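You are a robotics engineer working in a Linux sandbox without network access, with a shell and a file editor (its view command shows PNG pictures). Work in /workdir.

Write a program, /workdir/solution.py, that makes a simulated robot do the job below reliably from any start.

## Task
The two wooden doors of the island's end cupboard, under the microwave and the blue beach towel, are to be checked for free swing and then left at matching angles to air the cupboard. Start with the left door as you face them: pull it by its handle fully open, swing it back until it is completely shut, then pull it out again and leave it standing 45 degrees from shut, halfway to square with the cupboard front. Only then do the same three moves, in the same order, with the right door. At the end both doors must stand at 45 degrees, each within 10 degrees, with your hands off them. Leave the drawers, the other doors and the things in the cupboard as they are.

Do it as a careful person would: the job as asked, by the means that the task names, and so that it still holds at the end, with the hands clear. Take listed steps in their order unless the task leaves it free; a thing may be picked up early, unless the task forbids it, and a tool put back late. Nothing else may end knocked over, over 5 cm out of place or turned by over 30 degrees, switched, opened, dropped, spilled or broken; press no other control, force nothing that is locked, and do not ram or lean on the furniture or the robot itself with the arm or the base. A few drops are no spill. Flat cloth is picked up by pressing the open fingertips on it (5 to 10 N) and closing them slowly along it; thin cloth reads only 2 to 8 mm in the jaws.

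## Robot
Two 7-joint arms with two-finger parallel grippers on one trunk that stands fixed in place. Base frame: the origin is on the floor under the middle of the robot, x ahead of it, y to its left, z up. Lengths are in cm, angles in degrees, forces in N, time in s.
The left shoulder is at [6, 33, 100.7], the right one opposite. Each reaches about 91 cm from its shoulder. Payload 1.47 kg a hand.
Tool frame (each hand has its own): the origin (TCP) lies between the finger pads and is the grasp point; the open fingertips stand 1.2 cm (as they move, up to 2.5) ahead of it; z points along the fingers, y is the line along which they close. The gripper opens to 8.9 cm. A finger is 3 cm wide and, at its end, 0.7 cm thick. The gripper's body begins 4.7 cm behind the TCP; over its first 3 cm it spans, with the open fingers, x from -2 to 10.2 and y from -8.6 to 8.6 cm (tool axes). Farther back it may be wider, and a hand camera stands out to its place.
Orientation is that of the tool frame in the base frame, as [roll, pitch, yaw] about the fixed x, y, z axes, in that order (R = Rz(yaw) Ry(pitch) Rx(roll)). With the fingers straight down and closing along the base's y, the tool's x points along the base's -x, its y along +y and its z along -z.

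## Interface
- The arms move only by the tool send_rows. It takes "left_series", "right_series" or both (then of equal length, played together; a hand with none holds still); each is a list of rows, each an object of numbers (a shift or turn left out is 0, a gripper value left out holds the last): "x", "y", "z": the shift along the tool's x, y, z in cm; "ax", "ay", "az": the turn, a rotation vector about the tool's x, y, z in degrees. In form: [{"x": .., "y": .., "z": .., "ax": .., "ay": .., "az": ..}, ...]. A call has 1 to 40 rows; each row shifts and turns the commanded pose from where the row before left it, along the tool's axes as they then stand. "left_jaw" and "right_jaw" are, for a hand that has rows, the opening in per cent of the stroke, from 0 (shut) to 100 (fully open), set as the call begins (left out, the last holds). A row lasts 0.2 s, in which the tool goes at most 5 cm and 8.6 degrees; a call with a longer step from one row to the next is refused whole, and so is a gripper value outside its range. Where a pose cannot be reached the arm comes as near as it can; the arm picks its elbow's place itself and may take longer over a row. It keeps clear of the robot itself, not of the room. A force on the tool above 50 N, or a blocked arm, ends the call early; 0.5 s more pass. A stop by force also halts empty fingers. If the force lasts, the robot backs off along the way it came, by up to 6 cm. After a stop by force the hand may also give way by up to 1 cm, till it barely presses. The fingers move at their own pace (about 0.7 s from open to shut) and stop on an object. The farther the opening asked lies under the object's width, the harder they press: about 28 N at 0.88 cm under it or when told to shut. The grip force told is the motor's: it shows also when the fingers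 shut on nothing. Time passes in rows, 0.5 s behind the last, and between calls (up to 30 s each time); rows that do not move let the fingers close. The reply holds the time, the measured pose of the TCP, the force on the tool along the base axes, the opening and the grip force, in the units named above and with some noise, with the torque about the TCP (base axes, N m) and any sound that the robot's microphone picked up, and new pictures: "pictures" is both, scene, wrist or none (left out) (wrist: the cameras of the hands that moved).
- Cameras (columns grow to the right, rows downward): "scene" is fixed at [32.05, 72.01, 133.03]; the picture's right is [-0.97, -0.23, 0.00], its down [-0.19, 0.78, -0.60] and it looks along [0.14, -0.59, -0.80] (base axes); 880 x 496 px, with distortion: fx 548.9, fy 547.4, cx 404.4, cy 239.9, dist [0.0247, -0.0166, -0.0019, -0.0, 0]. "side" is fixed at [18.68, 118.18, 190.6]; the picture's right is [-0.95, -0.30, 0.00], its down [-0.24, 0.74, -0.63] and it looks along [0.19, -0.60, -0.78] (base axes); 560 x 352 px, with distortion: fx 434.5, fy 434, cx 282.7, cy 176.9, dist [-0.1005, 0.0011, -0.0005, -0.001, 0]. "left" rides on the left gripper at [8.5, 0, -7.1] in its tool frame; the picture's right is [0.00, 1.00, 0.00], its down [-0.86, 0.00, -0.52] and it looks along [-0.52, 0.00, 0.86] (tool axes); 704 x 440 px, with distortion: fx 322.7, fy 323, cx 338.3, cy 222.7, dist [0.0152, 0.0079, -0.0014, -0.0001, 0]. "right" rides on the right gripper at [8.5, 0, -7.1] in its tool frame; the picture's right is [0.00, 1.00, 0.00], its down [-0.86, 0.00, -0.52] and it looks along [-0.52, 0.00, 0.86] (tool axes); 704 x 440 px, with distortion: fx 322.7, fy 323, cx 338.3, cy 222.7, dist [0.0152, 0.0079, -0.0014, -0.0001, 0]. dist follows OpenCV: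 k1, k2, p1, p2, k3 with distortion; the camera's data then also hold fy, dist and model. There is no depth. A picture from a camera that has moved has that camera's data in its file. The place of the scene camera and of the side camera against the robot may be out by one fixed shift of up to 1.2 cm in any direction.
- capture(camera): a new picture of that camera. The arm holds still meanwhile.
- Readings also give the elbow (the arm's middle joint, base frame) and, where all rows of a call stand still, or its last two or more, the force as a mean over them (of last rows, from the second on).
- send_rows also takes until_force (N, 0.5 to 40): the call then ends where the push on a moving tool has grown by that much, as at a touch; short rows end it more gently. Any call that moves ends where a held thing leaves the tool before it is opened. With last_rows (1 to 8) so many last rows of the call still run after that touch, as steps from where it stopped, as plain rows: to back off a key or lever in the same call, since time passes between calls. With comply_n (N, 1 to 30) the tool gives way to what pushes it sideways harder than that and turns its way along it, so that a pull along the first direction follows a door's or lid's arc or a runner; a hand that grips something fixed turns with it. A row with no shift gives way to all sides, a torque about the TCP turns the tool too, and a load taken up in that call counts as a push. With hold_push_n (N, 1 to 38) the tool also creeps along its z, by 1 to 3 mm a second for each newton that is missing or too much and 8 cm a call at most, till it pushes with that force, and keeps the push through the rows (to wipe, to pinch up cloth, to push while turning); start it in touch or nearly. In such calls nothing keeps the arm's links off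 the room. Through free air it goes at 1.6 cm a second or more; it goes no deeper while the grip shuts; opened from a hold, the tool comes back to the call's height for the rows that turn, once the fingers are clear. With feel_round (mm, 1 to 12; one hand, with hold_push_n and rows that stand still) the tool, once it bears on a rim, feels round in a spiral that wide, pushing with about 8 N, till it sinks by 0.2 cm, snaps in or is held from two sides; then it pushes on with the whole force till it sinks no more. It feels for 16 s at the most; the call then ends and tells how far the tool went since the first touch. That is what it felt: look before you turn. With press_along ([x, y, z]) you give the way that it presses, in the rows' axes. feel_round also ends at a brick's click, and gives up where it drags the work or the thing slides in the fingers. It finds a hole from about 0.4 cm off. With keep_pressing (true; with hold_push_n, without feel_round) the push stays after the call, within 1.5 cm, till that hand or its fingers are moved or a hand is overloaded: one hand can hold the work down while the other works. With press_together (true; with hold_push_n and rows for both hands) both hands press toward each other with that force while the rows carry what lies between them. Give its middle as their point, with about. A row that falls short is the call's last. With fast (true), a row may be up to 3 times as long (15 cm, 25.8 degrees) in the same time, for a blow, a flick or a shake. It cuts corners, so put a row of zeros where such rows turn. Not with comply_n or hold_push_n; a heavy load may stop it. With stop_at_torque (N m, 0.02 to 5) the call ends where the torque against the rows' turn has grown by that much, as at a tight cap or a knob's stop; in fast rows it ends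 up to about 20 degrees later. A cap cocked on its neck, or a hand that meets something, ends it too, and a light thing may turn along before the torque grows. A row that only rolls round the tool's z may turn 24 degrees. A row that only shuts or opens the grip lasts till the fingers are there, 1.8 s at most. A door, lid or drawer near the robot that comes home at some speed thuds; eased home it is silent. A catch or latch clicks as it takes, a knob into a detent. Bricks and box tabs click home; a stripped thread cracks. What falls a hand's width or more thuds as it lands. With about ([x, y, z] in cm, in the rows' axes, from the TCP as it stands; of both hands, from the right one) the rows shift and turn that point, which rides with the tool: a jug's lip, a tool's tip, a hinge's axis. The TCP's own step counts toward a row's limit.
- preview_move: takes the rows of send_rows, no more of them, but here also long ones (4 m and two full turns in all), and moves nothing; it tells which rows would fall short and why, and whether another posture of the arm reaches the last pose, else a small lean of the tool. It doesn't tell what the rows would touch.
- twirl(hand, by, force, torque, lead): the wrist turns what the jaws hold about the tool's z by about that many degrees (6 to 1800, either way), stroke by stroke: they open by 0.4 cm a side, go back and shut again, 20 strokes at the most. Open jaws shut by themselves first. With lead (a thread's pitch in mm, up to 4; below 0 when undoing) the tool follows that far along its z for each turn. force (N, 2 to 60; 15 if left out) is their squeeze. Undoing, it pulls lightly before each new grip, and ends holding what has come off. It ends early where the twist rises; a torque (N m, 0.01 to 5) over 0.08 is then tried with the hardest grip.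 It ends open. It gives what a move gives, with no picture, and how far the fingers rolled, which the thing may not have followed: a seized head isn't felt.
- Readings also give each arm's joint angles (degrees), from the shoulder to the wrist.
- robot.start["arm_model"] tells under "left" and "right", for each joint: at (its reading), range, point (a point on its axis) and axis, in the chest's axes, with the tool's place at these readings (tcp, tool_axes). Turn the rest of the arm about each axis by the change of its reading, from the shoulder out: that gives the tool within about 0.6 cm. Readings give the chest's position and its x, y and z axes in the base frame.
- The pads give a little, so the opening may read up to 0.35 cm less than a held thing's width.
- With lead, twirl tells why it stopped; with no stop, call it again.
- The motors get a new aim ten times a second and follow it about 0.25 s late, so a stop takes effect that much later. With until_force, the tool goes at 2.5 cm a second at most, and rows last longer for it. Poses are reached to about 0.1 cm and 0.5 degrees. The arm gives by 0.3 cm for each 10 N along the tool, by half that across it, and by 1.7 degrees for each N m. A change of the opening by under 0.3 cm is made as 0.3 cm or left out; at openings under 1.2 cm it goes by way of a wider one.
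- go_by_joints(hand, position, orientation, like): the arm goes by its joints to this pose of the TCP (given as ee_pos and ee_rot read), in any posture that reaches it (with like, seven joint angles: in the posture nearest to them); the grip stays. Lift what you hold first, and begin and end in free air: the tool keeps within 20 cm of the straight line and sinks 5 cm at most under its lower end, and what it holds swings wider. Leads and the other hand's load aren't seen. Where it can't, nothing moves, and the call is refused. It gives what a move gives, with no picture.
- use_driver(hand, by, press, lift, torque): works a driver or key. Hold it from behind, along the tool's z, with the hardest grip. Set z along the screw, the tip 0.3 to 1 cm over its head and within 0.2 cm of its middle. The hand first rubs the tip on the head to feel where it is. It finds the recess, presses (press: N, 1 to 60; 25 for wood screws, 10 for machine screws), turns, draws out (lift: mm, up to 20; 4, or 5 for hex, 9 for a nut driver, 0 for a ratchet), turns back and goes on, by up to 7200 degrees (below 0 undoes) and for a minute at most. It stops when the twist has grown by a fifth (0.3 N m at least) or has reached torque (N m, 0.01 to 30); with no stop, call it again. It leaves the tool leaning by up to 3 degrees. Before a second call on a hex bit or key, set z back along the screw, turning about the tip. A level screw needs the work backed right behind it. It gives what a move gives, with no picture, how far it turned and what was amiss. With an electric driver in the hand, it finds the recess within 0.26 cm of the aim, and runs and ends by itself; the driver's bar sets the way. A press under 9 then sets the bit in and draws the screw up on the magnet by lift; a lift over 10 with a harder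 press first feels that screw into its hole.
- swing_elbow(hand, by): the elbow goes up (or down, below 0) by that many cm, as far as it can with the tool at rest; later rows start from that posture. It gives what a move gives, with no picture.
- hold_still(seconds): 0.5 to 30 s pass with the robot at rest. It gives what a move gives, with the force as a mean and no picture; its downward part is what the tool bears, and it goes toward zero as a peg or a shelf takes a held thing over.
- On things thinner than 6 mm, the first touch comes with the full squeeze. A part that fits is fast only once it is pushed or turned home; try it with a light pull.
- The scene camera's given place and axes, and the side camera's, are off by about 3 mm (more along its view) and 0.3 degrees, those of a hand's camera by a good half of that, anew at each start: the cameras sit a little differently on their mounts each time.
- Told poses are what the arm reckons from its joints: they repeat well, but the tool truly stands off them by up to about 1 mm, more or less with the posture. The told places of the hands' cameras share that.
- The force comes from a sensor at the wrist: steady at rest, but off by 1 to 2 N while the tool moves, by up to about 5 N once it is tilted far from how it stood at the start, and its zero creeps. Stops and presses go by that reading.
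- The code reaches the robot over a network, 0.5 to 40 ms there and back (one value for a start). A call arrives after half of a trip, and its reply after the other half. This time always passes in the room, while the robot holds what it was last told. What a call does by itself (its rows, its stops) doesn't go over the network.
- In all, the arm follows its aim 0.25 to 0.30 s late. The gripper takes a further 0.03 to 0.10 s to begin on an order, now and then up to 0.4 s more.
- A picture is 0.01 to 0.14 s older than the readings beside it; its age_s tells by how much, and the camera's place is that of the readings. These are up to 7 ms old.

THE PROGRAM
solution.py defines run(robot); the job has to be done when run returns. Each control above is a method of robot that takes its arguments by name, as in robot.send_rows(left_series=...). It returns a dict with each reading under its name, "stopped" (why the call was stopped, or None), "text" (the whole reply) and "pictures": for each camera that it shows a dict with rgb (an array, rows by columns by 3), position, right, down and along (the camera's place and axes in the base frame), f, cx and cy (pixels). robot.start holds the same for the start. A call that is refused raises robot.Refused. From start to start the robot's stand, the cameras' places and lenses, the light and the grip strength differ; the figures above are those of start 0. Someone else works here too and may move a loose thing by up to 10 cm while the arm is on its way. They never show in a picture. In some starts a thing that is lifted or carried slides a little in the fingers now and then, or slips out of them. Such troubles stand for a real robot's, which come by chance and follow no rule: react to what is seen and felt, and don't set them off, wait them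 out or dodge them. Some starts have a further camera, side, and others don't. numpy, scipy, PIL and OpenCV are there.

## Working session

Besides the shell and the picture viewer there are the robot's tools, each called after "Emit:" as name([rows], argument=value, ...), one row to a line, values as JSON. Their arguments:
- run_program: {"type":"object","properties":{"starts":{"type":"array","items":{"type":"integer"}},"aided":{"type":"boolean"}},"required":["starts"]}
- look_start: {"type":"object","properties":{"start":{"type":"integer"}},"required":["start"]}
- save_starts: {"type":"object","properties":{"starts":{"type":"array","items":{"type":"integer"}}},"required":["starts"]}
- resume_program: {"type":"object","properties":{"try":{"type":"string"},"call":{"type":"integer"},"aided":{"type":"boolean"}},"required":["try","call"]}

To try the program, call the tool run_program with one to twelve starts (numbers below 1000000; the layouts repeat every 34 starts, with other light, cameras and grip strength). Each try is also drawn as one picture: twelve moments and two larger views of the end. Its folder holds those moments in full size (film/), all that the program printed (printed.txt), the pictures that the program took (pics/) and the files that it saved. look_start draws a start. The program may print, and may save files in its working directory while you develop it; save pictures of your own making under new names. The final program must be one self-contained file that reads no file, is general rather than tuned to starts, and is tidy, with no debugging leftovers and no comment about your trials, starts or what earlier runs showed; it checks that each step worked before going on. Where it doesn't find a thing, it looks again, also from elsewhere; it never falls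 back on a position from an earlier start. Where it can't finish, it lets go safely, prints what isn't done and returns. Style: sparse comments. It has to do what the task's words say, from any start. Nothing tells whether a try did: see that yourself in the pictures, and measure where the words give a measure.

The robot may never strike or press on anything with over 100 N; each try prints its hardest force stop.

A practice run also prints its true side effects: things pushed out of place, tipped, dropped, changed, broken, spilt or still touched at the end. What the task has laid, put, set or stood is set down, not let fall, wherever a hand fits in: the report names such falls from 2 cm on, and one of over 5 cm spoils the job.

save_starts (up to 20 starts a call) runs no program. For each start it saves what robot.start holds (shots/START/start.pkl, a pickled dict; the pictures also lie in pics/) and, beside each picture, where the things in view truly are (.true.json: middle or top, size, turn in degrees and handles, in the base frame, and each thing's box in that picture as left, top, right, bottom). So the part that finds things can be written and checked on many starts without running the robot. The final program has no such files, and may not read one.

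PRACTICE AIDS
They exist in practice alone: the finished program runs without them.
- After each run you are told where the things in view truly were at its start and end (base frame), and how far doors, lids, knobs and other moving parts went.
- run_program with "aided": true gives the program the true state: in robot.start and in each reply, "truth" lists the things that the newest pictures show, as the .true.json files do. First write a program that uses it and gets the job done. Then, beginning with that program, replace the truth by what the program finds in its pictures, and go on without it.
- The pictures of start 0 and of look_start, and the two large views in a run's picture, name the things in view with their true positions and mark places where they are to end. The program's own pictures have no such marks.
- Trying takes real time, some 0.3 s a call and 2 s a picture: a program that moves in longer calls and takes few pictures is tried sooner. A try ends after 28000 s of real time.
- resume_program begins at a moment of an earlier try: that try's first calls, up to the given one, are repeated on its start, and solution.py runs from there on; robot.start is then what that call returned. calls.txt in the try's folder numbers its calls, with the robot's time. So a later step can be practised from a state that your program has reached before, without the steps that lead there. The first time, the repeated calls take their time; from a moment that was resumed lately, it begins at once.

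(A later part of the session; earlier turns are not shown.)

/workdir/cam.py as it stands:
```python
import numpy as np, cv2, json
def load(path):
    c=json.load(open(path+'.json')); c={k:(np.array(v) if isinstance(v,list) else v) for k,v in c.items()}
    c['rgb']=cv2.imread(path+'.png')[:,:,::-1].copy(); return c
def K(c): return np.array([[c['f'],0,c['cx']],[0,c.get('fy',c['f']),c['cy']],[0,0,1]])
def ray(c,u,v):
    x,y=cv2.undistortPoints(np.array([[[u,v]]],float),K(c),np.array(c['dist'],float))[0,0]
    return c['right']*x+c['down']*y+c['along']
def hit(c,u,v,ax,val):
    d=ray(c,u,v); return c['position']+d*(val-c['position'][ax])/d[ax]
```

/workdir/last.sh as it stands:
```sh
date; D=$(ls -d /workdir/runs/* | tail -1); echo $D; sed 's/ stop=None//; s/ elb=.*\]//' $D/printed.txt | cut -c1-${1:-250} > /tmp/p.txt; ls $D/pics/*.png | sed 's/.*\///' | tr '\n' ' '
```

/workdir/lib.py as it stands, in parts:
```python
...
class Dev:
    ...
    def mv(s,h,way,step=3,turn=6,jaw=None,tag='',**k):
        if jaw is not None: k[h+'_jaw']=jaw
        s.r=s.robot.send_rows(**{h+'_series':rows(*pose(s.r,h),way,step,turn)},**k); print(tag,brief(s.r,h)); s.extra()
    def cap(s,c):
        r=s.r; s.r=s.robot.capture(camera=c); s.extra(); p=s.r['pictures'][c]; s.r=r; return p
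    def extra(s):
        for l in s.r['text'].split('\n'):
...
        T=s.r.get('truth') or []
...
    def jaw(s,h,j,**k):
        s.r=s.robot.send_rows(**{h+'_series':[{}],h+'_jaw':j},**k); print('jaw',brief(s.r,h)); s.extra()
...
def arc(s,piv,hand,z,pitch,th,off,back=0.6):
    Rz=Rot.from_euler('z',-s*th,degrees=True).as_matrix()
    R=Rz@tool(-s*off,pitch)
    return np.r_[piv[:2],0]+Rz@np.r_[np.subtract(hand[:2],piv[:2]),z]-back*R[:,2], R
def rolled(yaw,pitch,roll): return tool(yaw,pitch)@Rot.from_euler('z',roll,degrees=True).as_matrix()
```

Emit:
resume_program(try="runs/007_start0", call=32, aided=true)

```text
start 0: the program ran to its end; ended at 80 s after 13 calls; force stops 0; side effects: towel was pushed out of place; end right door is still touched; picture: runs/009_start0/film.png
truly, at the start (base frame, cm): end cupboard left door middle [80.9, 28.3, 38.9], turned to 0.0 degrees (shut 0.0, open 100.0); end cupboard right door middle [80.9, -13.9, 48.7], turned to 0.0 degrees (shut 0.0, open 100.0); microwave door middle [67.0, -13.0, 107.5], turned to 6.0 degrees (shut 0.0, open 100.0); glass turntable plate middle [92.4, -13.8, 98.0], turned -90.0 degrees
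truly, at the end (base frame, cm): end cupboard left door middle [65.6, 34.1, 38.9], turned to 45.8 degrees (shut 0.0, open 100.0); end cupboard right door middle [65.8, -19.5, 48.7], turned to 45.8 degrees (shut 0.0, open 100.0); microwave door middle [68.3, -13.2, 107.5], turned to 3.3 degrees (shut 0.0, open 100.0)
truly, parts that move: end cupboard left door turns from 0 (shut) to 100 (open) degrees: 0 at the start, 0 to 45.8 on the way, 45.8 at the end; end cupboard right door turns from 0 (shut) to 100 (open) degrees: 0 at the start, 0 to 45.8 on the way, 45.8 at the end; microwave door turns from 0 (shut) to 100 (open) degrees: 6 at the start, 3.3 to 6 on the way, 3.3 at the end; end left drawer slides from 0 (shut) to 420 (open) mm: 0 at the start, 0 to 0 on the way, 0 at the end
.1, -125.3] F=[-1.4, 2.1, 5.6] T=[0.05, -0.15, -0.01] gap=1.44 gf=28.0 q=[-26.8, 72.4, 36.5, 114.3, 128.4, 35.9, -25.0] elb=[33.51, -43.37, 105.5] stop=None
      T [('rd left door', 45.8), ('d right door', 39.8), ('crowave door', 3.3)]
 left t=69.8 p=[44.05, 13.1, 97.05] r=[109.6, 0.0, 55.0] F=[-0.1, 0.1, 0.2] T=[0.03, 0.05, -0.02] gap=8.87 gf=0.1 q=[-11.8, -36.6, 42.0, 162.2, 147.2, 33.4, -42.4] elb=[-7.31, 26.58, 126.62] stop=None
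      T [('rd left door', 45.8), ('d right door', 39.8), ('crowave door', 3.3)]
 left t=71.3 p=[43.87, 12.95, 82.98] r=[90.3, -0.1, 55.5] F=[-0.4, 0.4, 0.1] T=[0.03, 0.05, -0.06] gap=8.87 gf=0.0 q=[-34.0, 32.5, 38.6, 163.9, 147.7, 87.5, -112.1] elb=[23.8, 41.01, 123.18] stop=None
      T [('rd left door', 45.8), ('d right door', 39.8), ('crowave door', 3.3)]
th=43 right t=72.3 p=[51.35, -9.49, 60.43] r=[179.8, 65.0, -123.5] F=[-2.1, 1.8, 5.2] T=[0.1, -0.16, -0.03] gap=1.44 gf=27.9 q=[-29.1, 71.3, 35.8, 116.9, 124.0, 35.9, -23.4] elb=[32.9, -44.5, 106.09] stop=None
      T [('rd left door', 45.8), ('d right door', 42.8), ('crowave door', 3.3)]
 left t=73.9 p=[44.01, 13.03, 97.02] r=[110.1, 0.2, 54.7] F=[-0.2, -0.1, 0.4] T=[0.05, 0.05, -0.02] gap=8.87 gf=0.0 q=[-13.6, -37.6, 43.8, 162.3, 145.6, 34.1, -39.6] elb=[-7.6, 26.02, 126.18] stop=None
      T [('rd left door', 45.8), ('d right door', 42.8), ('crowave door', 3.3)]
 left t=75.5 p=[44.15, 13.1, 82.91] r=[89.9, 0.0, 55.6] F=[-0.2, 0.7, -0.1] T=[0.02, 0.03, -0.1] gap=8.87 gf=0.1 q=[-35.0, 33.8, 38.7, 163.3, 146.6, 87.4, -112.8] elb=[24.0, 41.57, 122.8] stop=None
      T [('rd left door', 45.8), ('d right door', 42.9), ('crowave door', 3.3)]
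th=46 right t=76.4 p=[50.15, -10.95, 60.41] r=[-179.7, 65.3, -121.2] F=[-3.1, 2.3, 7.3] T=[0.13, -0.07, -0.09] gap=1.41 gf=28.1 q=[-32.0, 70.9, 35.5, 118.9, 119.0, 35.8, -22.2] elb=[32.31, -45.8, 106.2] stop=None
      T [('rd left door', 45.8), ('d right door', 45.6), ('crowave door', 3.3)]
 left t=78.0 p=[43.98, 13.04, 96.97] r=[109.9, 0.1, 55.0] F=[-0.3, 0.5, 0.1] T=[0.0, 0.01, -0.06] gap=8.87 gf=0.1 q=[-12.9, -37.3, 43.4, 162.4, 146.7, 33.8, -40.8] elb=[-7.5, 26.2, 126.31] stop=None
      T [('rd left door', 45.8), ('d right door', 45.8), ('crowave door', 3.3)]
 left t=79.6 p=[44.03, 13.02, 82.97] r=[89.9, -0.4, 55.0] F=[-0.6, 0.6, 0.1] T=[0.04, 0.05, -0.07] gap=8.87 gf=0.1 q=[-34.8, 33.2, 38.4, 163.4, 146.2, 87.2, -112.6] elb=[23.9, 41.4, 123.0] stop=None
      T [('rd left door', 45.8), ('d right door', 45.8), ('crowave door', 3.3)]
```

```bash
cd /workdir; bash last.sh; cat /tmp/p.txt | head -12
```

```text
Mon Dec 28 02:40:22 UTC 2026
/workdir/runs/009_start0
045_left.png 048_left.png 049_left.png 051_left.png 053_left.png 055_left.png 056_left.png 059_left.png 060_left.png       T [('rd left door', 45.8), ('d right door', 19.9), ('beach towel', ([92.7, 10.2, 88.6], [[75.3, 67.4, 86.4], [68.3, -19.8, 57.7]]))]
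 left t=61.6 p=[43.95, 13.07, 89.96] r=[100.2, -0.3, 54.7] F=[-0.3, 0.3, -0.2] T=[-0.02, 0.0, -0.06] gap=8.87 gf=0.0 q=[-27.6, -17.1, 54.2, 168.7, 166.5, 61.4, -71.6]
      T [('rd left door', 45.8), ('d right door', 19.9), ('crowave door', 3.3), ('beach towel', ([92.8, 10.2, 88.6], [[75.5, 67.4, 86.4], [71.2, -19.1, 57.5]]))]
th=36 right t=63.3 p=[54.69, -6.22, 60.44] r=[179.7, 65.2, -127.9] F=[-1.7, 1.7, 2.4] T=[-0.04, -0.03, -0.34] gap=1.48 gf=27.9 q=[-23.8, 73.9, 37.4, 110.5, 133.6, 35.5, -26.5]
      T [('rd left door', 45.8), ('d right door', 35.8), ('crowave door', 3.3)]
 left t=65.3 p=[43.97, 13.0, 96.92] r=[109.7, 0.0, 55.3] F=[-0.2, 0.5, 0.1] T=[0.0, 0.02, -0.07] gap=8.87 gf=0.0 q=[-12.4, -36.9, 43.1, 162.3, 147.9, 33.3, -42.1]
      T [('rd left door', 45.8), ('d right door', 35.8), ('crowave door', 3.3)]
 left t=66.9 p=[43.9, 12.97, 82.97] r=[90.1, -0.1, 54.9] F=[-0.4, 0.3, -0.1] T=[0.02, 0.03, -0.05] gap=8.87 gf=0.0 q=[-33.6, 32.3, 37.9, 163.7, 146.8, 87.4, -111.5]
      T [('rd left door', 45.8), ('d right door', 35.7), ('crowave door', 3.3)]
th=40 right t=67.8 p=[52.75, -8.06, 60.43] r=[179.9, 65.1, -125.3] F=[-1.4, 2.1, 5.6] T=[0.05, -0.15, -0.01] gap=1.44 gf=28.0 q=[-26.8, 72.4, 36.5, 114.3, 128.4, 35.9, -25.0]
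      T [('rd left door', 45.8), ('d right door', 39.8), ('crowave door', 3.3)]
 left t=69.8 p=[44.05, 13.1, 97.05] r=[109.6, 0.0, 55.0] F=[-0.1, 0.1, 0.2] T=[0.03, 0.05, -0.02] gap=8.87 gf=0.1 q=[-11.8, -36.6, 42.0, 162.2, 147.2, 33.4, -42.4]
```

```bash
cd /workdir; python3 - <<'E'
import cv2, numpy as np
P='/workdir/runs/009_start0/pics/'
def g(n):
    i=cv2.rotate(cv2.imread(P+n+'_left.png'),cv2.ROTATE_90_COUNTERCLOCKWISE); i=cv2.resize(i,None,fx=.8,fy=.8,interpolation=cv2.INTER_AREA); cv2.putText(i,n,(5,20),0,.6,(0,255,255),2); return i
cv2.imwrite('/workdir/view/g.png',np.vstack([np.hstack([g(n) for n in ('048','051','055','059')]),np.hstack([g(n) for n in ('049','053','056','060')])]))
E
```

```text
(no output)
```

View /workdir/view/g.png

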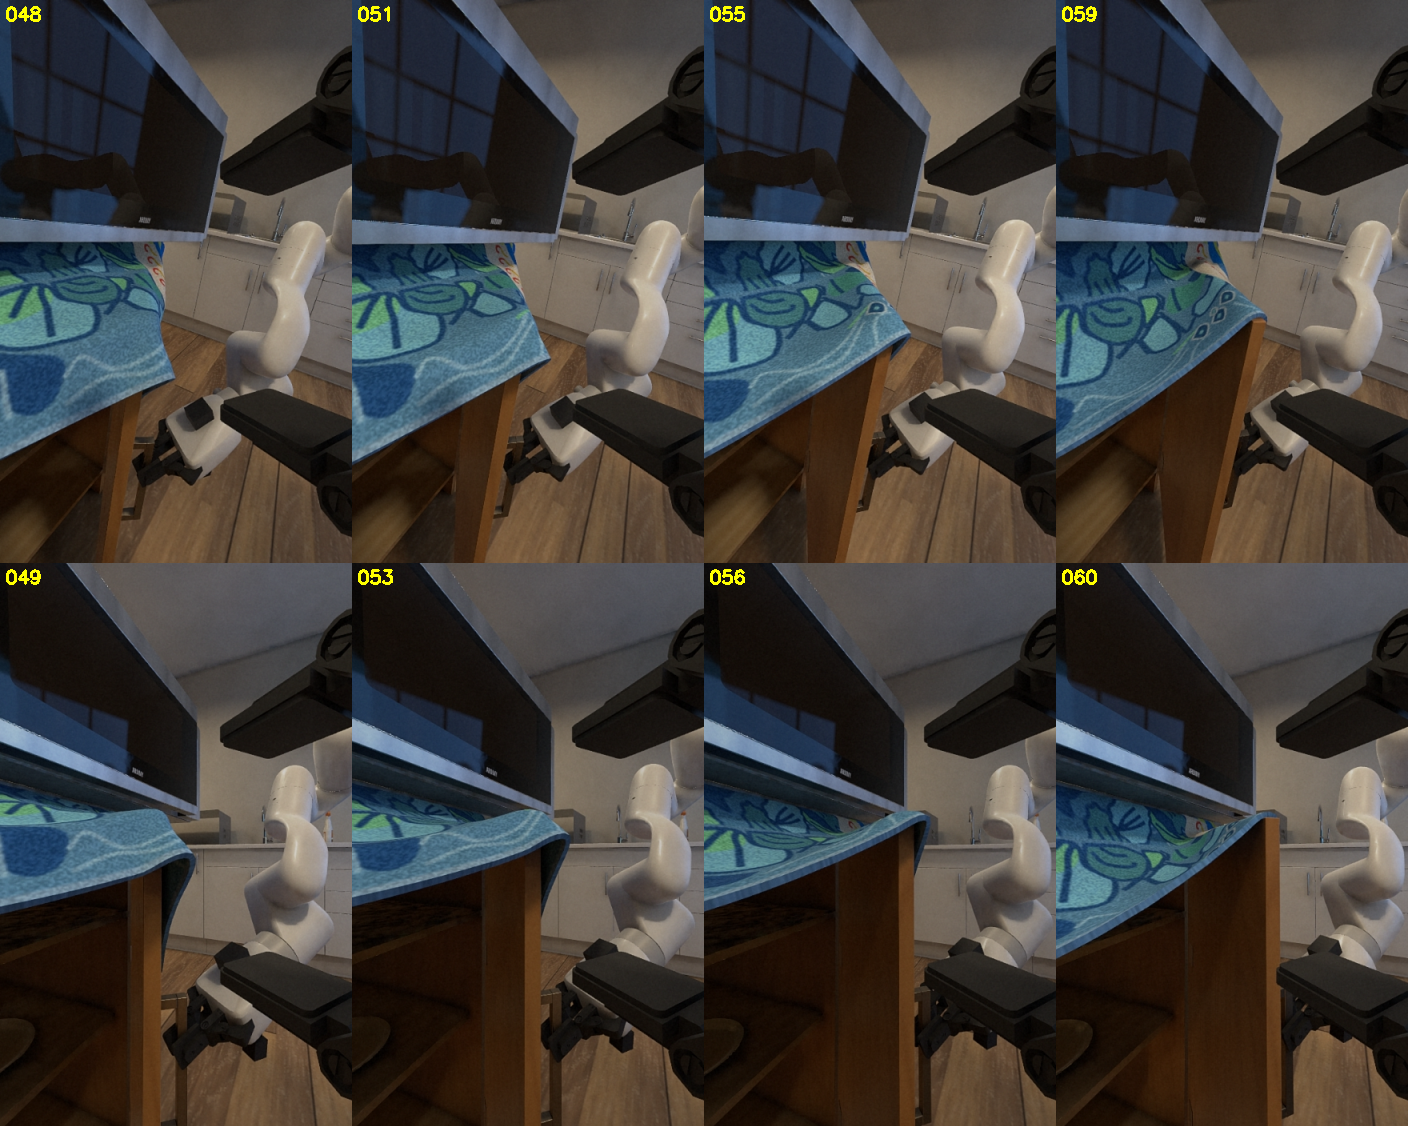

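```bash
cd /workdir; cat > t.py <<'E'
from cam import *
np.set_printoptions(precision=1,suppress=True,linewidth=150)
P='runs/009_start0/pics/'
def edge(c):
    im=cv2.GaussianBlur(c['rgb'],(0,0),1.2).astype(float)
    wood=(im[...,0]>im[...,2]*1.25)
    blue=(im[...,2]>im[...,0]*1.3)&(im[...,1]>im[...,0]*1.15)
    pts=[]
    for v in range(0,300,3):
        b=np.convolve(blue[v],np.ones(5),'same')>=5
        us=np.nonzero(b)[0]
        if len(us): pts.append((us[0]-2,v))
    return np.array(pts,float)
def rays(c,pts): return np.array([ray(c,*p) for p in pts])
for th,a,b in ((36,'048','049'),(40,'051','053'),(43,'055','056'),(46,'059','060')):
    A=load(P+a+'_left');B=load(P+b+'_left')
    ra,rb=rays(A,edge(A)),rays(B,edge(B)); base=B['position']-A['position']
    t=np.radians(th); u=np.array([-np.sin(t),np.cos(t)]); n=np.array([np.cos(t),np.sin(t)])
    print(th)
    for d in ra[::7]:
        nn=np.cross(base,d); s=rb@nn; k=np.nonzero(s[:-1]*s[1:]<0)[0]
        if not len(k): continue
        k=k[0]; e=rb[k]+(rb[k+1]-rb[k])*s[k]/(s[k]-s[k+1])
        l=np.linalg.lstsq(np.c_[d,-e],base,rcond=None)[0]; p=A['position']+l[0]*d
        q=p[:2]-[80.1,-34.6]; print('  ',p,'r %.1f in %.1f'%(q@u,q@n),'len %.1f'%np.hypot(76.5-p[0],91.5-p[2]))
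E
python3 t.py
```

```text
36
   [58.5 13.6 79.6] r 51.7 in 10.8 len 21.6
   [58.1 12.5 79.7] r 51.1 in 9.9 len 21.9
   [57.6 11.3 79.8] r 50.4 in 8.8 len 22.2
   [57.  10.2 80.1] r 49.8 in 7.6 len 22.6
   [56.4  8.9 80.4] r 49.1 in 6.4 len 23.0
   [55.7  7.6 80.7] r 48.5 in 5.0 len 23.5
   [54.9  6.1 81.1] r 47.8 in 3.6 len 24.0
   [54.3  4.3 81.5] r 46.6 in 2.0 len 24.3
   [58.1 -7.5 73.7] r 34.9 in -1.8 len 25.5
   [52.6 -0.4 80.4] r 43.8 in -2.1 len 26.3
40
   [58.  14.  80.1] r 51.4 in 14.3 len 21.7
   [57.6 12.9 80.2] r 50.9 in 13.3 len 22.0
   [57.2 11.8 80.5] r 50.3 in 12.3 len 22.3
   [56.6 10.7 80.8] r 49.8 in 11.1 len 22.6
   [56.   9.4 81. ] r 49.2 in 9.8 len 23.0
   [55.4  8.1 81.4] r 48.6 in 8.5 len 23.4
   [54.7  6.6 81.8] r 47.9 in 7.0 len 23.8
   [54.2  4.6 82.3] r 46.6 in 5.4 len 24.1
   [53.4  2.9 82.8] r 46.0 in 3.6 len 24.7
   [52.5  1.1 83.5] r 45.1 in 1.8 len 25.3
   [52.2 -4.1 81. ] r 41.3 in -1.7 len 26.5
43
   [58.9 14.4 79.6] r 50.3 in 17.9 len 21.3
   [58.3 13.5 79.9] r 50.1 in 16.9 len 21.6
   [57.9 12.5 80.1] r 49.6 in 15.9 len 21.8
   [57.3 11.4 80.5] r 49.2 in 14.7 len 22.1
   [56.8 10.3 81. ] r 48.7 in 13.5 len 22.4
   [56.1  9.1 81.4] r 48.3 in 12.3 len 22.7
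   [55.4  7.8 82. ] r 47.8 in 10.9 len 23.1
   [54.7  6.4 82.6] r 47.2 in 9.4 len 23.5
   [54.   4.8 83.2] r 46.6 in 7.8 len 24.0
   [53.1  3.3 83.9] r 46.1 in 6.1 len 24.6
   [52.3  1.4 84.7] r 45.3 in 4.2 len 25.1
   [51.3 -0.3 85.7] r 44.7 in 2.3 len 25.9
   [50.7 -4.8 84.8] r 41.8 in -1.2 len 26.6
46
   [61.2 11.6 76.2] r 45.7 in 20.1 len 21.6
   [60.7 10.4 76.6] r 45.3 in 18.9 len 21.7
   [59.9  9.2 77.3] r 45.0 in 17.5 len 21.8
   [59.3  7.9 78. ] r 44.5 in 16.1 len 21.9
   [58.5  6.5 78.7] r 44.1 in 14.6 len 22.1
   [57.6  5.2 79.8] r 43.8 in 13.0 len 22.2
   [56.7  3.7 80.8] r 43.4 in 11.3 len 22.5
   [55.9  2.  81.9] r 42.8 in 9.5 len 22.7
   [54.9  0.4 83.2] r 42.4 in 7.6 len 23.2
   [53.9 -1.5 84.6] r 41.9 in 5.6 len 23.6
   [52.9 -3.6 86.1] r 41.1 in 3.4 len 24.2
   [51.8 -5.6 87.5] r 40.5 in 1.1 len 25.1
```

```bash
cd /workdir; cp lib.py solution.py; cat >> solution.py <<'E'
def run(robot):
    d=Dev(robot); d.extra()
    h,s='right',-1
    piv,hd=[80.1,-34.6],[77,3.5]
    pitch=25; z=60
    A=lambda th,back=0.9: arc(s,piv,hd,z,pitch,th,np.interp(th,[0,40,100],[30,15,-10]),back)
    th=20
    def sw(t,**k):
        nonlocal th
        d.mv(h,[A(a) for a in np.linspace(th,t,int(max(2,abs(th-t)/3))+1)[1:]],tag='th=%g'%t,**k); th=t
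    G=rolled(-35,0,100)
    d.mv('left',[((45,8,85),G)])
    sw(42)
    e=np.array([52.5,1.3,84.5]); p=e+1.5*G[:,2]
    d.mv('left',[(p-6*G[:,2],G),(p,G)],step=2,pictures='wrist')
    d.jaw('left',0,pictures='wrist')
    H=rolled(-35,0,90)
    d.mv('left',[((51.5,0.5,94),H)],step=2,pictures='both')
    sw(70); d.cap('left')
    sw(100); d.cap('left'); d.cap('side')
    for t in (60,40,20,8):
        sw(t); d.cap('left')
    d.mv(h,[A(a) for a in np.linspace(th,-1,6)[1:]],until_force=15,pictures='scene',tag='shut'); th=0
    d.cap('left'); d.cap('side')
E
```

```text
(no output)
```

Emit:
resume_program(try="runs/007_start0", call=32, aided=true)

```text
start 0: the program ran to its end; ended at 86 s after 21 calls; force stops 0; side effects: towel was pushed out of place; end right door is still touched; towel is still touched; picture: runs/010_start0/film.png
truly, at the start (base frame, cm): end cupboard left door middle [80.9, 28.3, 38.9], turned to 0.0 degrees (shut 0.0, open 100.0); end cupboard right door middle [80.9, -13.9, 48.7], turned to 0.0 degrees (shut 0.0, open 100.0); microwave door middle [67.0, -13.0, 107.5], turned to 6.0 degrees (shut 0.0, open 100.0); glass turntable plate middle [92.4, -13.8, 98.0], turned -90.0 degrees
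truly, at the end (base frame, cm): end cupboard left door middle [65.6, 34.1, 38.9], turned to 45.8 degrees (shut 0.0, open 100.0); end cupboard right door middle [80.9, -13.9, 48.7], turned to 0.0 degrees (shut 0.0, open 100.0); microwave door middle [68.3, -13.2, 107.5], turned to 3.3 degrees (shut 0.0, open 100.0); ramekin middle [96.5, 14.6, 43.1], turned -88.0 degrees; beach towel middle [91.3, 10.2, 90.5], its own corners [[75.1, 65.9, 85.4], [65.4, -4.5, 76.8], [109.8, -40.6, 83.6], [141.0, 44.9, 91.8]], 89% lying open; end left drawer middle [98.8, 28.4, 75.2], slid to 0.0 (shut 0.0, open 42.0); glass turntable plate middle [92.4, -13.8, 98.0], turned -90.0 degrees
truly, parts that move: end cupboard left door turns from 0 (shut) to 100 (open) degrees: 0 at the start, 0 to 45.8 on the way, 45.8 at the end; end cupboard right door turns from 0 (shut) to 100 (open) degrees: 0 at the start, 0 to 99.7 on the way, 0 at the end; microwave door turns from 0 (shut) to 100 (open) degrees: 6 at the start, 3.3 to 6 on the way, 3.3 at the end; end left drawer slides from 0 (shut) to 420 (open) mm: 0 at the start, 0 to 0 on the way, 0 at the end
=27.7 q=[-28.2, 73.8, 38.0, 113.5, 127.4, 34.0, -26.2] elb=[33.41, -43.99, 104.89] stop=None
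      T [('rd left door', 45.8), ('d right door', 39.7), ('crowave door', 3.3), ('beach towel', ([91.4, 10.3, 90.6], [[75.1, 65.8, 85.4], [60.9, -8.1, 75.0]]))]
      T [('rd left door', 45.8), ('d right door', 39.7), ('crowave door', 3.3), ('beach towel', ([91.4, 10.3, 90.6], [[75.1, 65.8, 85.4], [60.9, -8.1, 75.0]]))]
th=20 right t=81.7 p=[63.65, -0.3, 60.37] r=[179.6, 64.9, -138.2] F=[-4.2, 7.1, 1.6] T=[0.1, -0.01, -0.27] gap=1.56 gf=28.1 q=[-10.7, 80.4, 38.9, 89.5, 152.3, 31.3, -30.9] elb=[35.71, -35.2, 101.6] stop=None
      T [('rd left door', 45.8), ('d right door', 19.9), ('crowave door', 3.3), ('beach towel', ([91.1, 10.1, 90.4], [[75.1, 65.8, 85.4], [55.1, -11.1, 73.0]]))]
      T [('rd left door', 45.8), ('d right door', 19.9), ('crowave door', 3.3), ('beach towel', ([91.1, 10.1, 90.4], [[75.1, 65.8, 85.4], [55.3, -11.0, 72.9]]))]
th=8 right t=83.1 p=[71.09, 2.3, 60.37] r=[179.8, 65.0, -145.1] F=[-1.9, 9.5, 0.6] T=[0.1, 0.05, -0.17] gap=1.6 gf=27.9 q=[1.1, 86.7, 36.7, 66.3, 161.6, 24.4, -29.5] elb=[35.41, -29.31, 98.19] stop=None
      T [('rd left door', 45.8), ('d right door', 8.0), ('crowave door', 3.3), ('beach towel', ([91.2, 10.2, 90.5], [[75.1, 65.8, 85.4], [60.2, -7.2, 73.8]]))]
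      T [('rd left door', 45.8), ('d right door', 8.0), ('crowave door', 3.3), ('beach towel', ([91.2, 10.2, 90.5], [[75.1, 65.8, 85.4], [60.2, -7.2, 73.8]]))]
shut right t=86.2 p=[76.4, 3.2, 60.31] r=[179.6, 64.9, -150.3] F=[1.4, 2.4, -0.1] T=[0.0, -0.05, -0.21] gap=1.6 gf=28.0 q=[13.1, 98.5, 35.1, 34.1, 165.2, 11.4, -26.0] elb=[32.92, -23.6, 92.1] stop=stopped in row 5 (right hand): the force on the tool changed by as much as was asked; the commanded pose now lies on the row's line, as far along as the tool got
      | heard: click
      | stopped in row 5 (right hand): the force on the tool changed by as much as was asked; the commanded pose now lies on the row's line, as far along as the tool got
      T [('rd left door', 45.8), ('d right door', 0.0), ('crowave door', 3.3), ('beach towel', ([91.3, 10.2, 90.5], [[75.1, 65.8, 85.4], [65.4, -4.5, 76.8]]))]
      T [('rd left door', 45.8), ('d right door', 0.0), ('crowave door', 3.3), ('beach towel', ([91.3, 10.2, 90.5], [[75.1, 65.8, 85.4], [65.4, -4.5, 76.8]]))]
      T [('rd left door', 45.8), ('d right door', 0.0), ('crowave door', 3.3), ('beach towel', ([91.3, 10.2, 90.5], [[75.1, 65.9, 85.4], [65.4, -4.5, 76.8]]))]
```

```bash
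cd /workdir; bash last.sh 190; cat /tmp/p.txt | grep -v "^      T" | head -12
```

```text
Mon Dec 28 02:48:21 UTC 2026
/workdir/runs/010_start0
048_left.png 049_left.png 050_left.png 050_scene.png 052_left.png 054_left.png 055_side.png 058_left.png 060_left.png 062_left.png 064_left.png 065_scene.png 066_left.png 067_side.png  left t=62.9 p=[44.92, 7.99, 84.99] r=[90.0, -10.0, 54.7] F=[-0.3, 0.3, 0.1] T=[0.03, 0.04, -0.06] gap=8.87 gf=0.0 q=[-15.0, 24.1, 37.0, 161.6, 164.8, 87.4, -114.0]
th=42 right t=65.1 p=[51.82, -9.03, 60.44] r=[-179.6, 65.2, -123.4] F=[-1.7, 1.3, 2.9] T=[0.0, -0.19, -0.23] gap=1.44 gf=27.9 q=[-28.5, 71.7, 36.1, 116.1, 125.3, 36.1, -24.2]
 left t=67.1 p=[53.7, 0.45, 84.47] r=[90.0, -10.0, 54.7] F=[0.1, 0.3, -0.1] T=[0.01, 0.02, -0.08] gap=8.87 gf=0.1 q=[-6.9, 35.8, 36.3, 139.4, 168.9, 75.8, -117.9]
jaw left t=68.4 p=[53.67, 0.43, 84.43] r=[89.9, -10.0, 55.2] F=[0.2, 0.5, 0.9] T=[0.04, 0.05, -0.08] gap=0.32 gf=27.6 q=[-6.7, 36.0, 36.3, 139.5, 169.5, 76.3, -118.2]
 left t=70.0 p=[51.57, 0.51, 94.04] r=[90.3, -0.3, 54.7] F=[0.4, 0.4, -0.6] T=[0.07, -0.01, -0.06] gap=0.32 gf=28.2 q=[-39.6, 27.5, 72.1, 145.6, 175.2, 62.4, -114.3]
th=70 right t=72.4 p=[42.89, -25.42, 60.41] r=[179.4, 65.2, -108.4] F=[-2.9, 0.4, 4.2] T=[0.07, -0.07, -0.15] gap=1.2 gf=27.9 q=[-43.2, 60.8, 21.3, 126.7, 77.0, 45.9, -1.1]
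th=100 right t=75.0 p=[43.03, -45.13, 60.41] r=[179.3, 65.0, -89.4] F=[-6.8, -0.8, 6.4] T=[0.16, 0.22, 0.49] gap=1.37 gf=28.3 q=[-44.7, 67.0, 3.7, 94.3, 39.5, 76.7, 16.3]
th=60 right t=78.2 p=[45.38, -18.55, 60.34] r=[179.9, 65.0, -114.5] F=[-10.0, 3.1, 8.2] T=[0.06, 0.1, -0.34] gap=1.27 gf=27.8 q=[-41.3, 65.8, 30.4, 126.4, 96.4, 37.8, -11.8]
th=40 right t=80.0 p=[52.84, -7.94, 60.34] r=[-179.4, 65.1, -123.9] F=[-6.5, 5.0, 4.2] T=[0.07, 0.11, -0.25] gap=1.44 gf=27.7 q=[-28.2, 73.8, 38.0, 113.5, 127.4, 34.0, -26.2]
th=20 right t=81.7 p=[63.65, -0.3, 60.37] r=[179.6, 64.9, -138.2] F=[-4.2, 7.1, 1.6] T=[0.1, -0.01, -0.27] gap=1.56 gf=28.1 q=[-10.7, 80.4, 38.9, 89.5, 152.3, 31.3, -30.9]
th=8 right t=83.1 p=[71.09, 2.3, 60.37] r=[179.8, 65.0, -145.1] F=[-1.9, 9.5, 0.6] T=[0.1, 0.05, -0.17] gap=1.6 gf=27.9 q=[1.1, 86.7, 36.7, 66.3, 161.6, 24.4, -29.5]
shut right t=86.2 p=[76.4, 3.2, 60.31] r=[179.6, 64.9, -150.3] F=[1.4, 2.4, -0.1] T=[0.0, -0.05, -0.21] gap=1.6 gf=28.0 q=[13.1, 98.5, 35.1, 34.1, 165.2, 11.4, -26.0] stop=stopped in row 5 (
```

```bash
cd /workdir && ls && cat lib.py && cat last.sh && ls runs runs/010_start0 runs/010_start0/pics | head -120
```

```text
cam.py
glob_ik.py
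grid.py
kin.py
l.txt
last.sh
lib.py
mont.py
pics
plan.py
r.txt
runs
shots
solution.py
start0
summ.py
t.py
view
import pickle
import numpy as np
from scipy.spatial.transform import Rotation as Rot

def tool(yaw,pitch):
    y,p=np.radians([yaw,pitch])
    z=np.array([np.cos(p)*np.cos(y),np.cos(p)*np.sin(y),-np.sin(p)])
    Y=np.array([-np.sin(y),np.cos(y),0]); return np.c_[np.cross(Y,z),Y,z]
def pose(r,h):
    return np.array(r[h+'_ee_pos'],float),Rot.from_euler('xyz',r[h+'_ee_rot'],degrees=True).as_matrix()
def rows(p,R,way,step=3.0,turn=6.0):
    out=[]
    for p1,R1 in way:
        p1=np.array(p1,float)
        rv=Rot.from_matrix(R.T@R1).as_rotvec()
        n=int(max(1,np.ceil(np.linalg.norm(p1-p)/step),np.ceil(np.degrees(np.linalg.norm(rv))/turn)))
        dR=Rot.from_rotvec(rv/n).as_matrix(); d=(p1-p)/n
        for i in range(n):
            s=R.T@d; a=np.degrees(rv/n)
            out.append(dict(zip(('x','y','z','ax','ay','az'),map(float,np.r_[s,a]))))
            R=R@dR
        p=p1
    return out
def brief(r,h):
    return '%s t=%.1f p=%s r=%s F=%s T=%s gap=%s gf=%s q=%s elb=%s stop=%s'%(h,r['clock'],r[h+'_ee_pos'],r[h+'_ee_rot'],r[h+'_wrist_force'],r[h+'_wrist_torque'],r[h+'_finger_gap'],r[h+'_finger_force'],r[h+'_joint angles'],r[h+'_elbow'],r['stopped'])
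def truth(r,name):
    for t in r.get('truth',[]):
        if t['name']==name: return t
def rpy(R): return [float(a) for a in Rot.from_matrix(R).as_euler('xyz',degrees=True)]
class Dev:
    def __init__(s,robot): s.robot=robot; s.r=robot.start
    def mv(s,h,way,step=3,turn=6,jaw=None,tag='',**k):
        if jaw is not None: k[h+'_jaw']=jaw
        s.r=s.robot.send_rows(**{h+'_series':rows(*pose(s.r,h),way,step,turn)},**k); print(tag,brief(s.r,h)); s.extra()
    def cap(s,c):
        r=s.r; s.r=s.robot.capture(camera=c); s.extra(); p=s.r['pictures'][c]; s.r=r; return p
    def extra(s):
        for l in s.r['text'].split('\n'):
            if not l.startswith(('clock','left_','right_','chest','pictures','truth','taken','stops so far')) and 'joints allow' not in l: print('      |',l[:300])
        T=s.r.get('truth') or []
        if T: print('      T',[(t['name'][-12:],t['now'] if 'now' in t else (t['centre'],t['own_corners'][:2])) for t in T if 'door' in t['name'] or 'towel' in t['name']])
    def jaw(s,h,j,**k):
        s.r=s.robot.send_rows(**{h+'_series':[{}],h+'_jaw':j},**k); print('jaw',brief(s.r,h)); s.extra()
    def go(s,h,p,R,like):
        s.r=s.robot.go_by_joints(hand=h,position=[float(a) for a in p],orientation=rpy(R),like=like); print('go',brief(s.r,h)); s.extra()
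def arc(s,piv,hand,z,pitch,th,off,back=0.6):
    Rz=Rot.from_euler('z',-s*th,degrees=True).as_matrix()
    R=Rz@tool(-s*off,pitch)
    return np.r_[piv[:2],0]+Rz@np.r_[np.subtract(hand[:2],piv[:2]),z]-back*R[:,2], R
def rolled(yaw,pitch,roll): return tool(yaw,pitch)@Rot.from_euler('z',roll,degrees=True).as_matrix()
date; D=$(ls -d /workdir/runs/* | tail -1); echo $D; sed 's/ stop=None//; s/ elb=.*\]//' $D/printed.txt | cut -c1-${1:-250} > /tmp/p.txt; ls $D/pics/*.png | sed 's/.*\///' | tr '\n' ' '
runs:
002_start1
004_start0
005_start0
006_start0
007_start0
008_start0
009_start0
010_start0

runs/010_start0:
calls.txt
film
film.png
pics
printed.txt
solution.py

runs/010_start0/pics:
048_left.json
048_left.png
049_left.json
049_left.png
050_left.json
050_left.png
050_scene.json
050_scene.png
052_left.json
052_left.png
054_left.json
054_left.png
055_side.json
055_side.png
058_left.json
058_left.png
060_left.json
060_left.png
062_left.json
062_left.png
064_left.json
064_left.png
065_scene.json
065_scene.png
066_left.json
066_left.png
067_side.json
067_side.png
```

```bash
cd /workdir && cat kin.py glob_ik.py cam.py grid.py; echo ------; cat t.py; echo ------; tail -n +$(($(wc -l < lib.py)+1)) solution.py
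```

```text
import pickle, numpy as np
from scipy.spatial.transform import Rotation as Rot
from scipy.optimize import least_squares
S=pickle.load(open('/workdir/shots/0/start.pkl','rb'))
class Arm:
    def __init__(s,side,S=S):
        m=S['arm_model'][side]; s.at=np.array(m['at']); s.rng=np.array(m['range'])
        s.pt=np.array(m['point'])+[0,0,100.7]; s.ax=np.array(m['axis']); s.ax/=np.linalg.norm(s.ax,axis=1)[:,None]
        s.tcp=np.array(m['tcp'])+[0,0,100.7]; s.R=np.array(m['tool_axes']).T
    def fk(s,q):
        R=np.eye(3); t=np.zeros(3); pts=[]
        Rs=Rot.from_rotvec(s.ax*np.radians(q-s.at)[:,None]).as_matrix()
        for i in range(7):
            pts.append(R@s.pt[i]+t)
            t=t+R@(s.pt[i]-Rs[i]@s.pt[i]); R=R@Rs[i]
        return R@s.tcp+t, R@s.R, np.array(pts)
    def ik(s,p,R,q0,w=0.002):
        def f(q):
            a,b,_=s.fk(q)
            return np.r_[a-p,Rot.from_matrix(R.T@b).as_rotvec()*30,w*(q-q0)]
        r=least_squares(f,np.clip(q0,s.rng[:,0]+2.1,s.rng[:,1]-2.1),bounds=(s.rng[:,0]+2,s.rng[:,1]-2))
        return r.x,np.linalg.norm(r.fun[:6])
def tool(yaw,pitch):
    # fingers point along heading yaw, pitch below level; camera underneath
    y,p=np.radians([yaw,pitch])
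    z=np.array([np.cos(p)*np.cos(y),np.cos(p)*np.sin(y),-np.sin(p)])
    Y=np.array([-np.sin(y),np.cos(y),0]); return np.c_[np.cross(Y,z),Y,z]
if __name__=='__main__':
    np.set_printoptions(precision=1,suppress=True,linewidth=150)
    for side,hs in (('left',[(77,10.9),(77,5.9),(72,.9),(77,3.5)]),('right',[(77,3.5),(77,-1.5),(72,-6.5)])):
        A=Arm(side)
        for h in hs:
          for z in (58,62):
            print(side,h,z)
            for yaw in (0,10,20,30):
                yw=yaw*(-1 if side=='left' else 1)
                out=[]
                for pitch in (0,10,20,30,40,50,60):
                    R=tool(yw,pitch); p=np.array([*h,z])
                    # wrist centre distance
                    J7=p-24.7*R[:,2]; sh=A.pt[0]; d=sh-J7; a=d@R[:,2]; r=np.linalg.norm(d-a*R[:,2])
                    out.append(np.hypot(a,r-7.6))
                print('   yaw',yaw,np.array(out))
    A=Arm('left'); print(np.linalg.norm(A.pt[3]-A.pt[1]),np.linalg.norm(A.pt[5]-A.pt[3]),A.pt[6]-A.pt[5],A.tcp-A.pt[6])
from kin import *
import heapq, sys
np.set_printoptions(precision=0,suppress=True,linewidth=170)
def rotb(ax,a):
    Kx=np.array([[0,-ax[2],ax[1]],[ax[2],0,-ax[0]],[-ax[1],ax[0],0]])
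    return np.eye(3)+np.sin(a)[:,None,None]*Kx+(1-np.cos(a))[:,None,None]*(Kx@Kx)
def fkb(A,Q):
    n=len(Q); R=np.tile(np.eye(3),(n,1,1)); t=np.zeros((n,3)); P=np.zeros((n,7,3)); X=np.zeros((n,7,3))
    for i in range(7):
        P[:,i]=R@A.pt[i]+t; X[:,i]=R@A.ax[i]
        Ri=rotb(A.ax[i],np.radians(Q[:,i]-A.at[i]))
        t=t+np.einsum('nij,nj->ni',R,A.pt[i]-Ri@A.pt[i]); R=R@Ri
    return R@A.tcp+t,R@A.R,P,X
def ikb(A,Q,p,R,it=25):
    Q=Q.copy()
    for k in range(it):
        a,b,P,X=fkb(A,Q)
        e=np.c_[p-a,Rot.from_matrix(R@b.transpose(0,2,1)).as_rotvec()*30]
        J=np.concatenate([np.cross(X,a[:,None]-P),X*30],2).transpose(0,2,1)
        d=np.einsum('nji,nj->ni',J,np.linalg.solve(J@J.transpose(0,2,1)+np.eye(6)*(4 if k<it-8 else .02),e[:,:,None])[:,:,0])
        d=np.degrees(d); d*=np.minimum(1,30/np.abs(d).max(1).clip(1e-9))[:,None]
        Q=(Q+d+180)%360-180
    return Q,np.linalg.norm(e,axis=1),P
def arc(side,hx,hy,z,pitch,th,off):
    s=1 if side=='left' else -1
    piv=np.array([hx+3.1,hy+s*38.3,0]); rel=np.array([-3.1,-s*38.3,z])
    Rz=Rot.from_euler('z',-s*th,degrees=True).as_matrix()
    R=Rz@tool(-s*off,pitch)
    return piv+Rz@rel-0.6*R[:,2], R
def margin(A,Q):
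    m=np.minimum(Q-A.rng[:,0],A.rng[:,1]-Q); m[:,3]=np.minimum(m[:,3],Q[:,3]-23)
    return m.min(1)
def best(A,poses,N=400):
    rng=np.random.default_rng(0); prev=None; L=[]
    for p,R in poses:
        Q0=rng.uniform([-90,40,-90,40,-180,-90,-180],[90,115,90,130,180,150,180],(N,7))
        if prev is not None: Q0=np.r_[Q0[:N//2],prev[rng.integers(len(prev),size=N//2)]]
        Q,e,P=ikb(A,Q0,p,R); m=margin(A,Q); ok=(e<0.03)&(m>0)&(Q[:,1]>0)
        Q=Q[ok]; m=m[ok]
        if not len(Q): return -99,None
        if prev is None: sc=m; par=None
        else:
            D=np.abs(Q[:,None]-prev[None]); D=D.max(2)
            c=np.where(D<24,sc[None]-D*0.002,-99); par=c.argmax(1); sc=np.minimum(c.max(1),m)
        L.append((Q,par)); prev=Q
    i=sc.argmax(); s=sc[i]; path=[]
    for Q,par in L[::-1]:
        path.append(Q[i]); i=par[i] if par is not None else 0
    return s,np.array(path[::-1])
if __name__=='__main__':
    side=sys.argv[1]; A=Arm(side)
    for hx,hy in ([(77,3.5),(72,-6.5)] if side=='right' else [(77,10.9),(72,0.9)]):
        print(side,hx,hy)
        for pitch in (10,20,30,40,50):
            print(' pitch',pitch,[(off,int(best(A,[arc(side,hx,hy,60.5,pitch,th,off) for th in np.arange(0,101,5)])[0])) for off in (-15,0,10,20,30)],flush=True)
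import numpy as np, cv2, json
def load(path):
    c=json.load(open(path+'.json')); c={k:(np.array(v) if isinstance(v,list) else v) for k,v in c.items()}
    c['rgb']=cv2.imread(path+'.png')[:,:,::-1].copy(); return c
def K(c): return np.array([[c['f'],0,c['cx']],[0,c.get('fy',c['f']),c['cy']],[0,0,1]])
def ray(c,u,v):
    x,y=cv2.undistortPoints(np.array([[[u,v]]],float),K(c),np.array(c['dist'],float))[0,0]
    return c['right']*x+c['down']*y+c['along']
def hit(c,u,v,ax,val):
    d=ray(c,u,v); return c['position']+d*(val-c['position'][ax])/d[ax]
import sys, cv2, numpy as np
out=sys.argv[1]; n=int(sys.argv[2]); flip=sys.argv[3]=='1'
ims=[cv2.imread(f) for f in sys.argv[4:]]
h,w=ims[0].shape[:2]
ims=[cv2.resize(i,(w,h)) for i in ims]
if flip: ims=[i[::-1,::-1].copy() for i in ims]
for i,f in zip(ims,sys.argv[4:]): cv2.putText(i,f[-32:],(5,15),0,0.5,(0,255,255),1)
while len(ims)%n: ims.append(np.zeros_like(ims[0]))
cv2.imwrite(out,np.vstack([np.hstack(ims[k:k+n]) for k in range(0,len(ims),n)]))
------
from cam import *
np.set_printoptions(precision=1,suppress=True,linewidth=150)
P='runs/009_start0/pics/'
def edge(c):
    im=cv2.GaussianBlur(c['rgb'],(0,0),1.2).astype(float)
    wood=(im[...,0]>im[...,2]*1.25)
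    blue=(im[...,2]>im[...,0]*1.3)&(im[...,1]>im[...,0]*1.15)
    pts=[]
    for v in range(0,300,3):
        b=np.convolve(blue[v],np.ones(5),'same')>=5
        us=np.nonzero(b)[0]
        if len(us): pts.append((us[0]-2,v))
    return np.array(pts,float)
def rays(c,pts): return np.array([ray(c,*p) for p in pts])
for th,a,b in ((36,'048','049'),(40,'051','053'),(43,'055','056'),(46,'059','060')):
    A=load(P+a+'_left');B=load(P+b+'_left')
    ra,rb=rays(A,edge(A)),rays(B,edge(B)); base=B['position']-A['position']
    t=np.radians(th); u=np.array([-np.sin(t),np.cos(t)]); n=np.array([np.cos(t),np.sin(t)])
    print(th)
    for d in ra[::7]:
        nn=np.cross(base,d); s=rb@nn; k=np.nonzero(s[:-1]*s[1:]<0)[0]
        if not len(k): continue
        k=k[0]; e=rb[k]+(rb[k+1]-rb[k])*s[k]/(s[k]-s[k+1])
        l=np.linalg.lstsq(np.c_[d,-e],base,rcond=None)[0]; p=A['position']+l[0]*d
        q=p[:2]-[80.1,-34.6]; print('  ',p,'r %.1f in %.1f'%(q@u,q@n),'len %.1f'%np.hypot(76.5-p[0],91.5-p[2]))
------
def run(robot):
    d=Dev(robot); d.extra()
    h,s='right',-1
    piv,hd=[80.1,-34.6],[77,3.5]
    pitch=25; z=60
    A=lambda th,back=0.9: arc(s,piv,hd,z,pitch,th,np.interp(th,[0,40,100],[30,15,-10]),back)
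    th=20
    def sw(t,**k):
        nonlocal th
        d.mv(h,[A(a) for a in np.linspace(th,t,int(max(2,abs(th-t)/3))+1)[1:]],tag='th=%g'%t,**k); th=t
    G=rolled(-35,0,100)
    d.mv('left',[((45,8,85),G)])
    sw(42)
    e=np.array([52.5,1.3,84.5]); p=e+1.5*G[:,2]
    d.mv('left',[(p-6*G[:,2],G),(p,G)],step=2,pictures='wrist')
    d.jaw('left',0,pictures='wrist')
    H=rolled(-35,0,90)
    d.mv('left',[((51.5,0.5,94),H)],step=2,pictures='both')
    sw(70); d.cap('left')
    sw(100); d.cap('left'); d.cap('side')
    for t in (60,40,20,8):
        sw(t); d.cap('left')
    d.mv(h,[A(a) for a in np.linspace(th,-1,6)[1:]],until_force=15,pictures='scene',tag='shut'); th=0
    d.cap('left'); d.cap('side')
```

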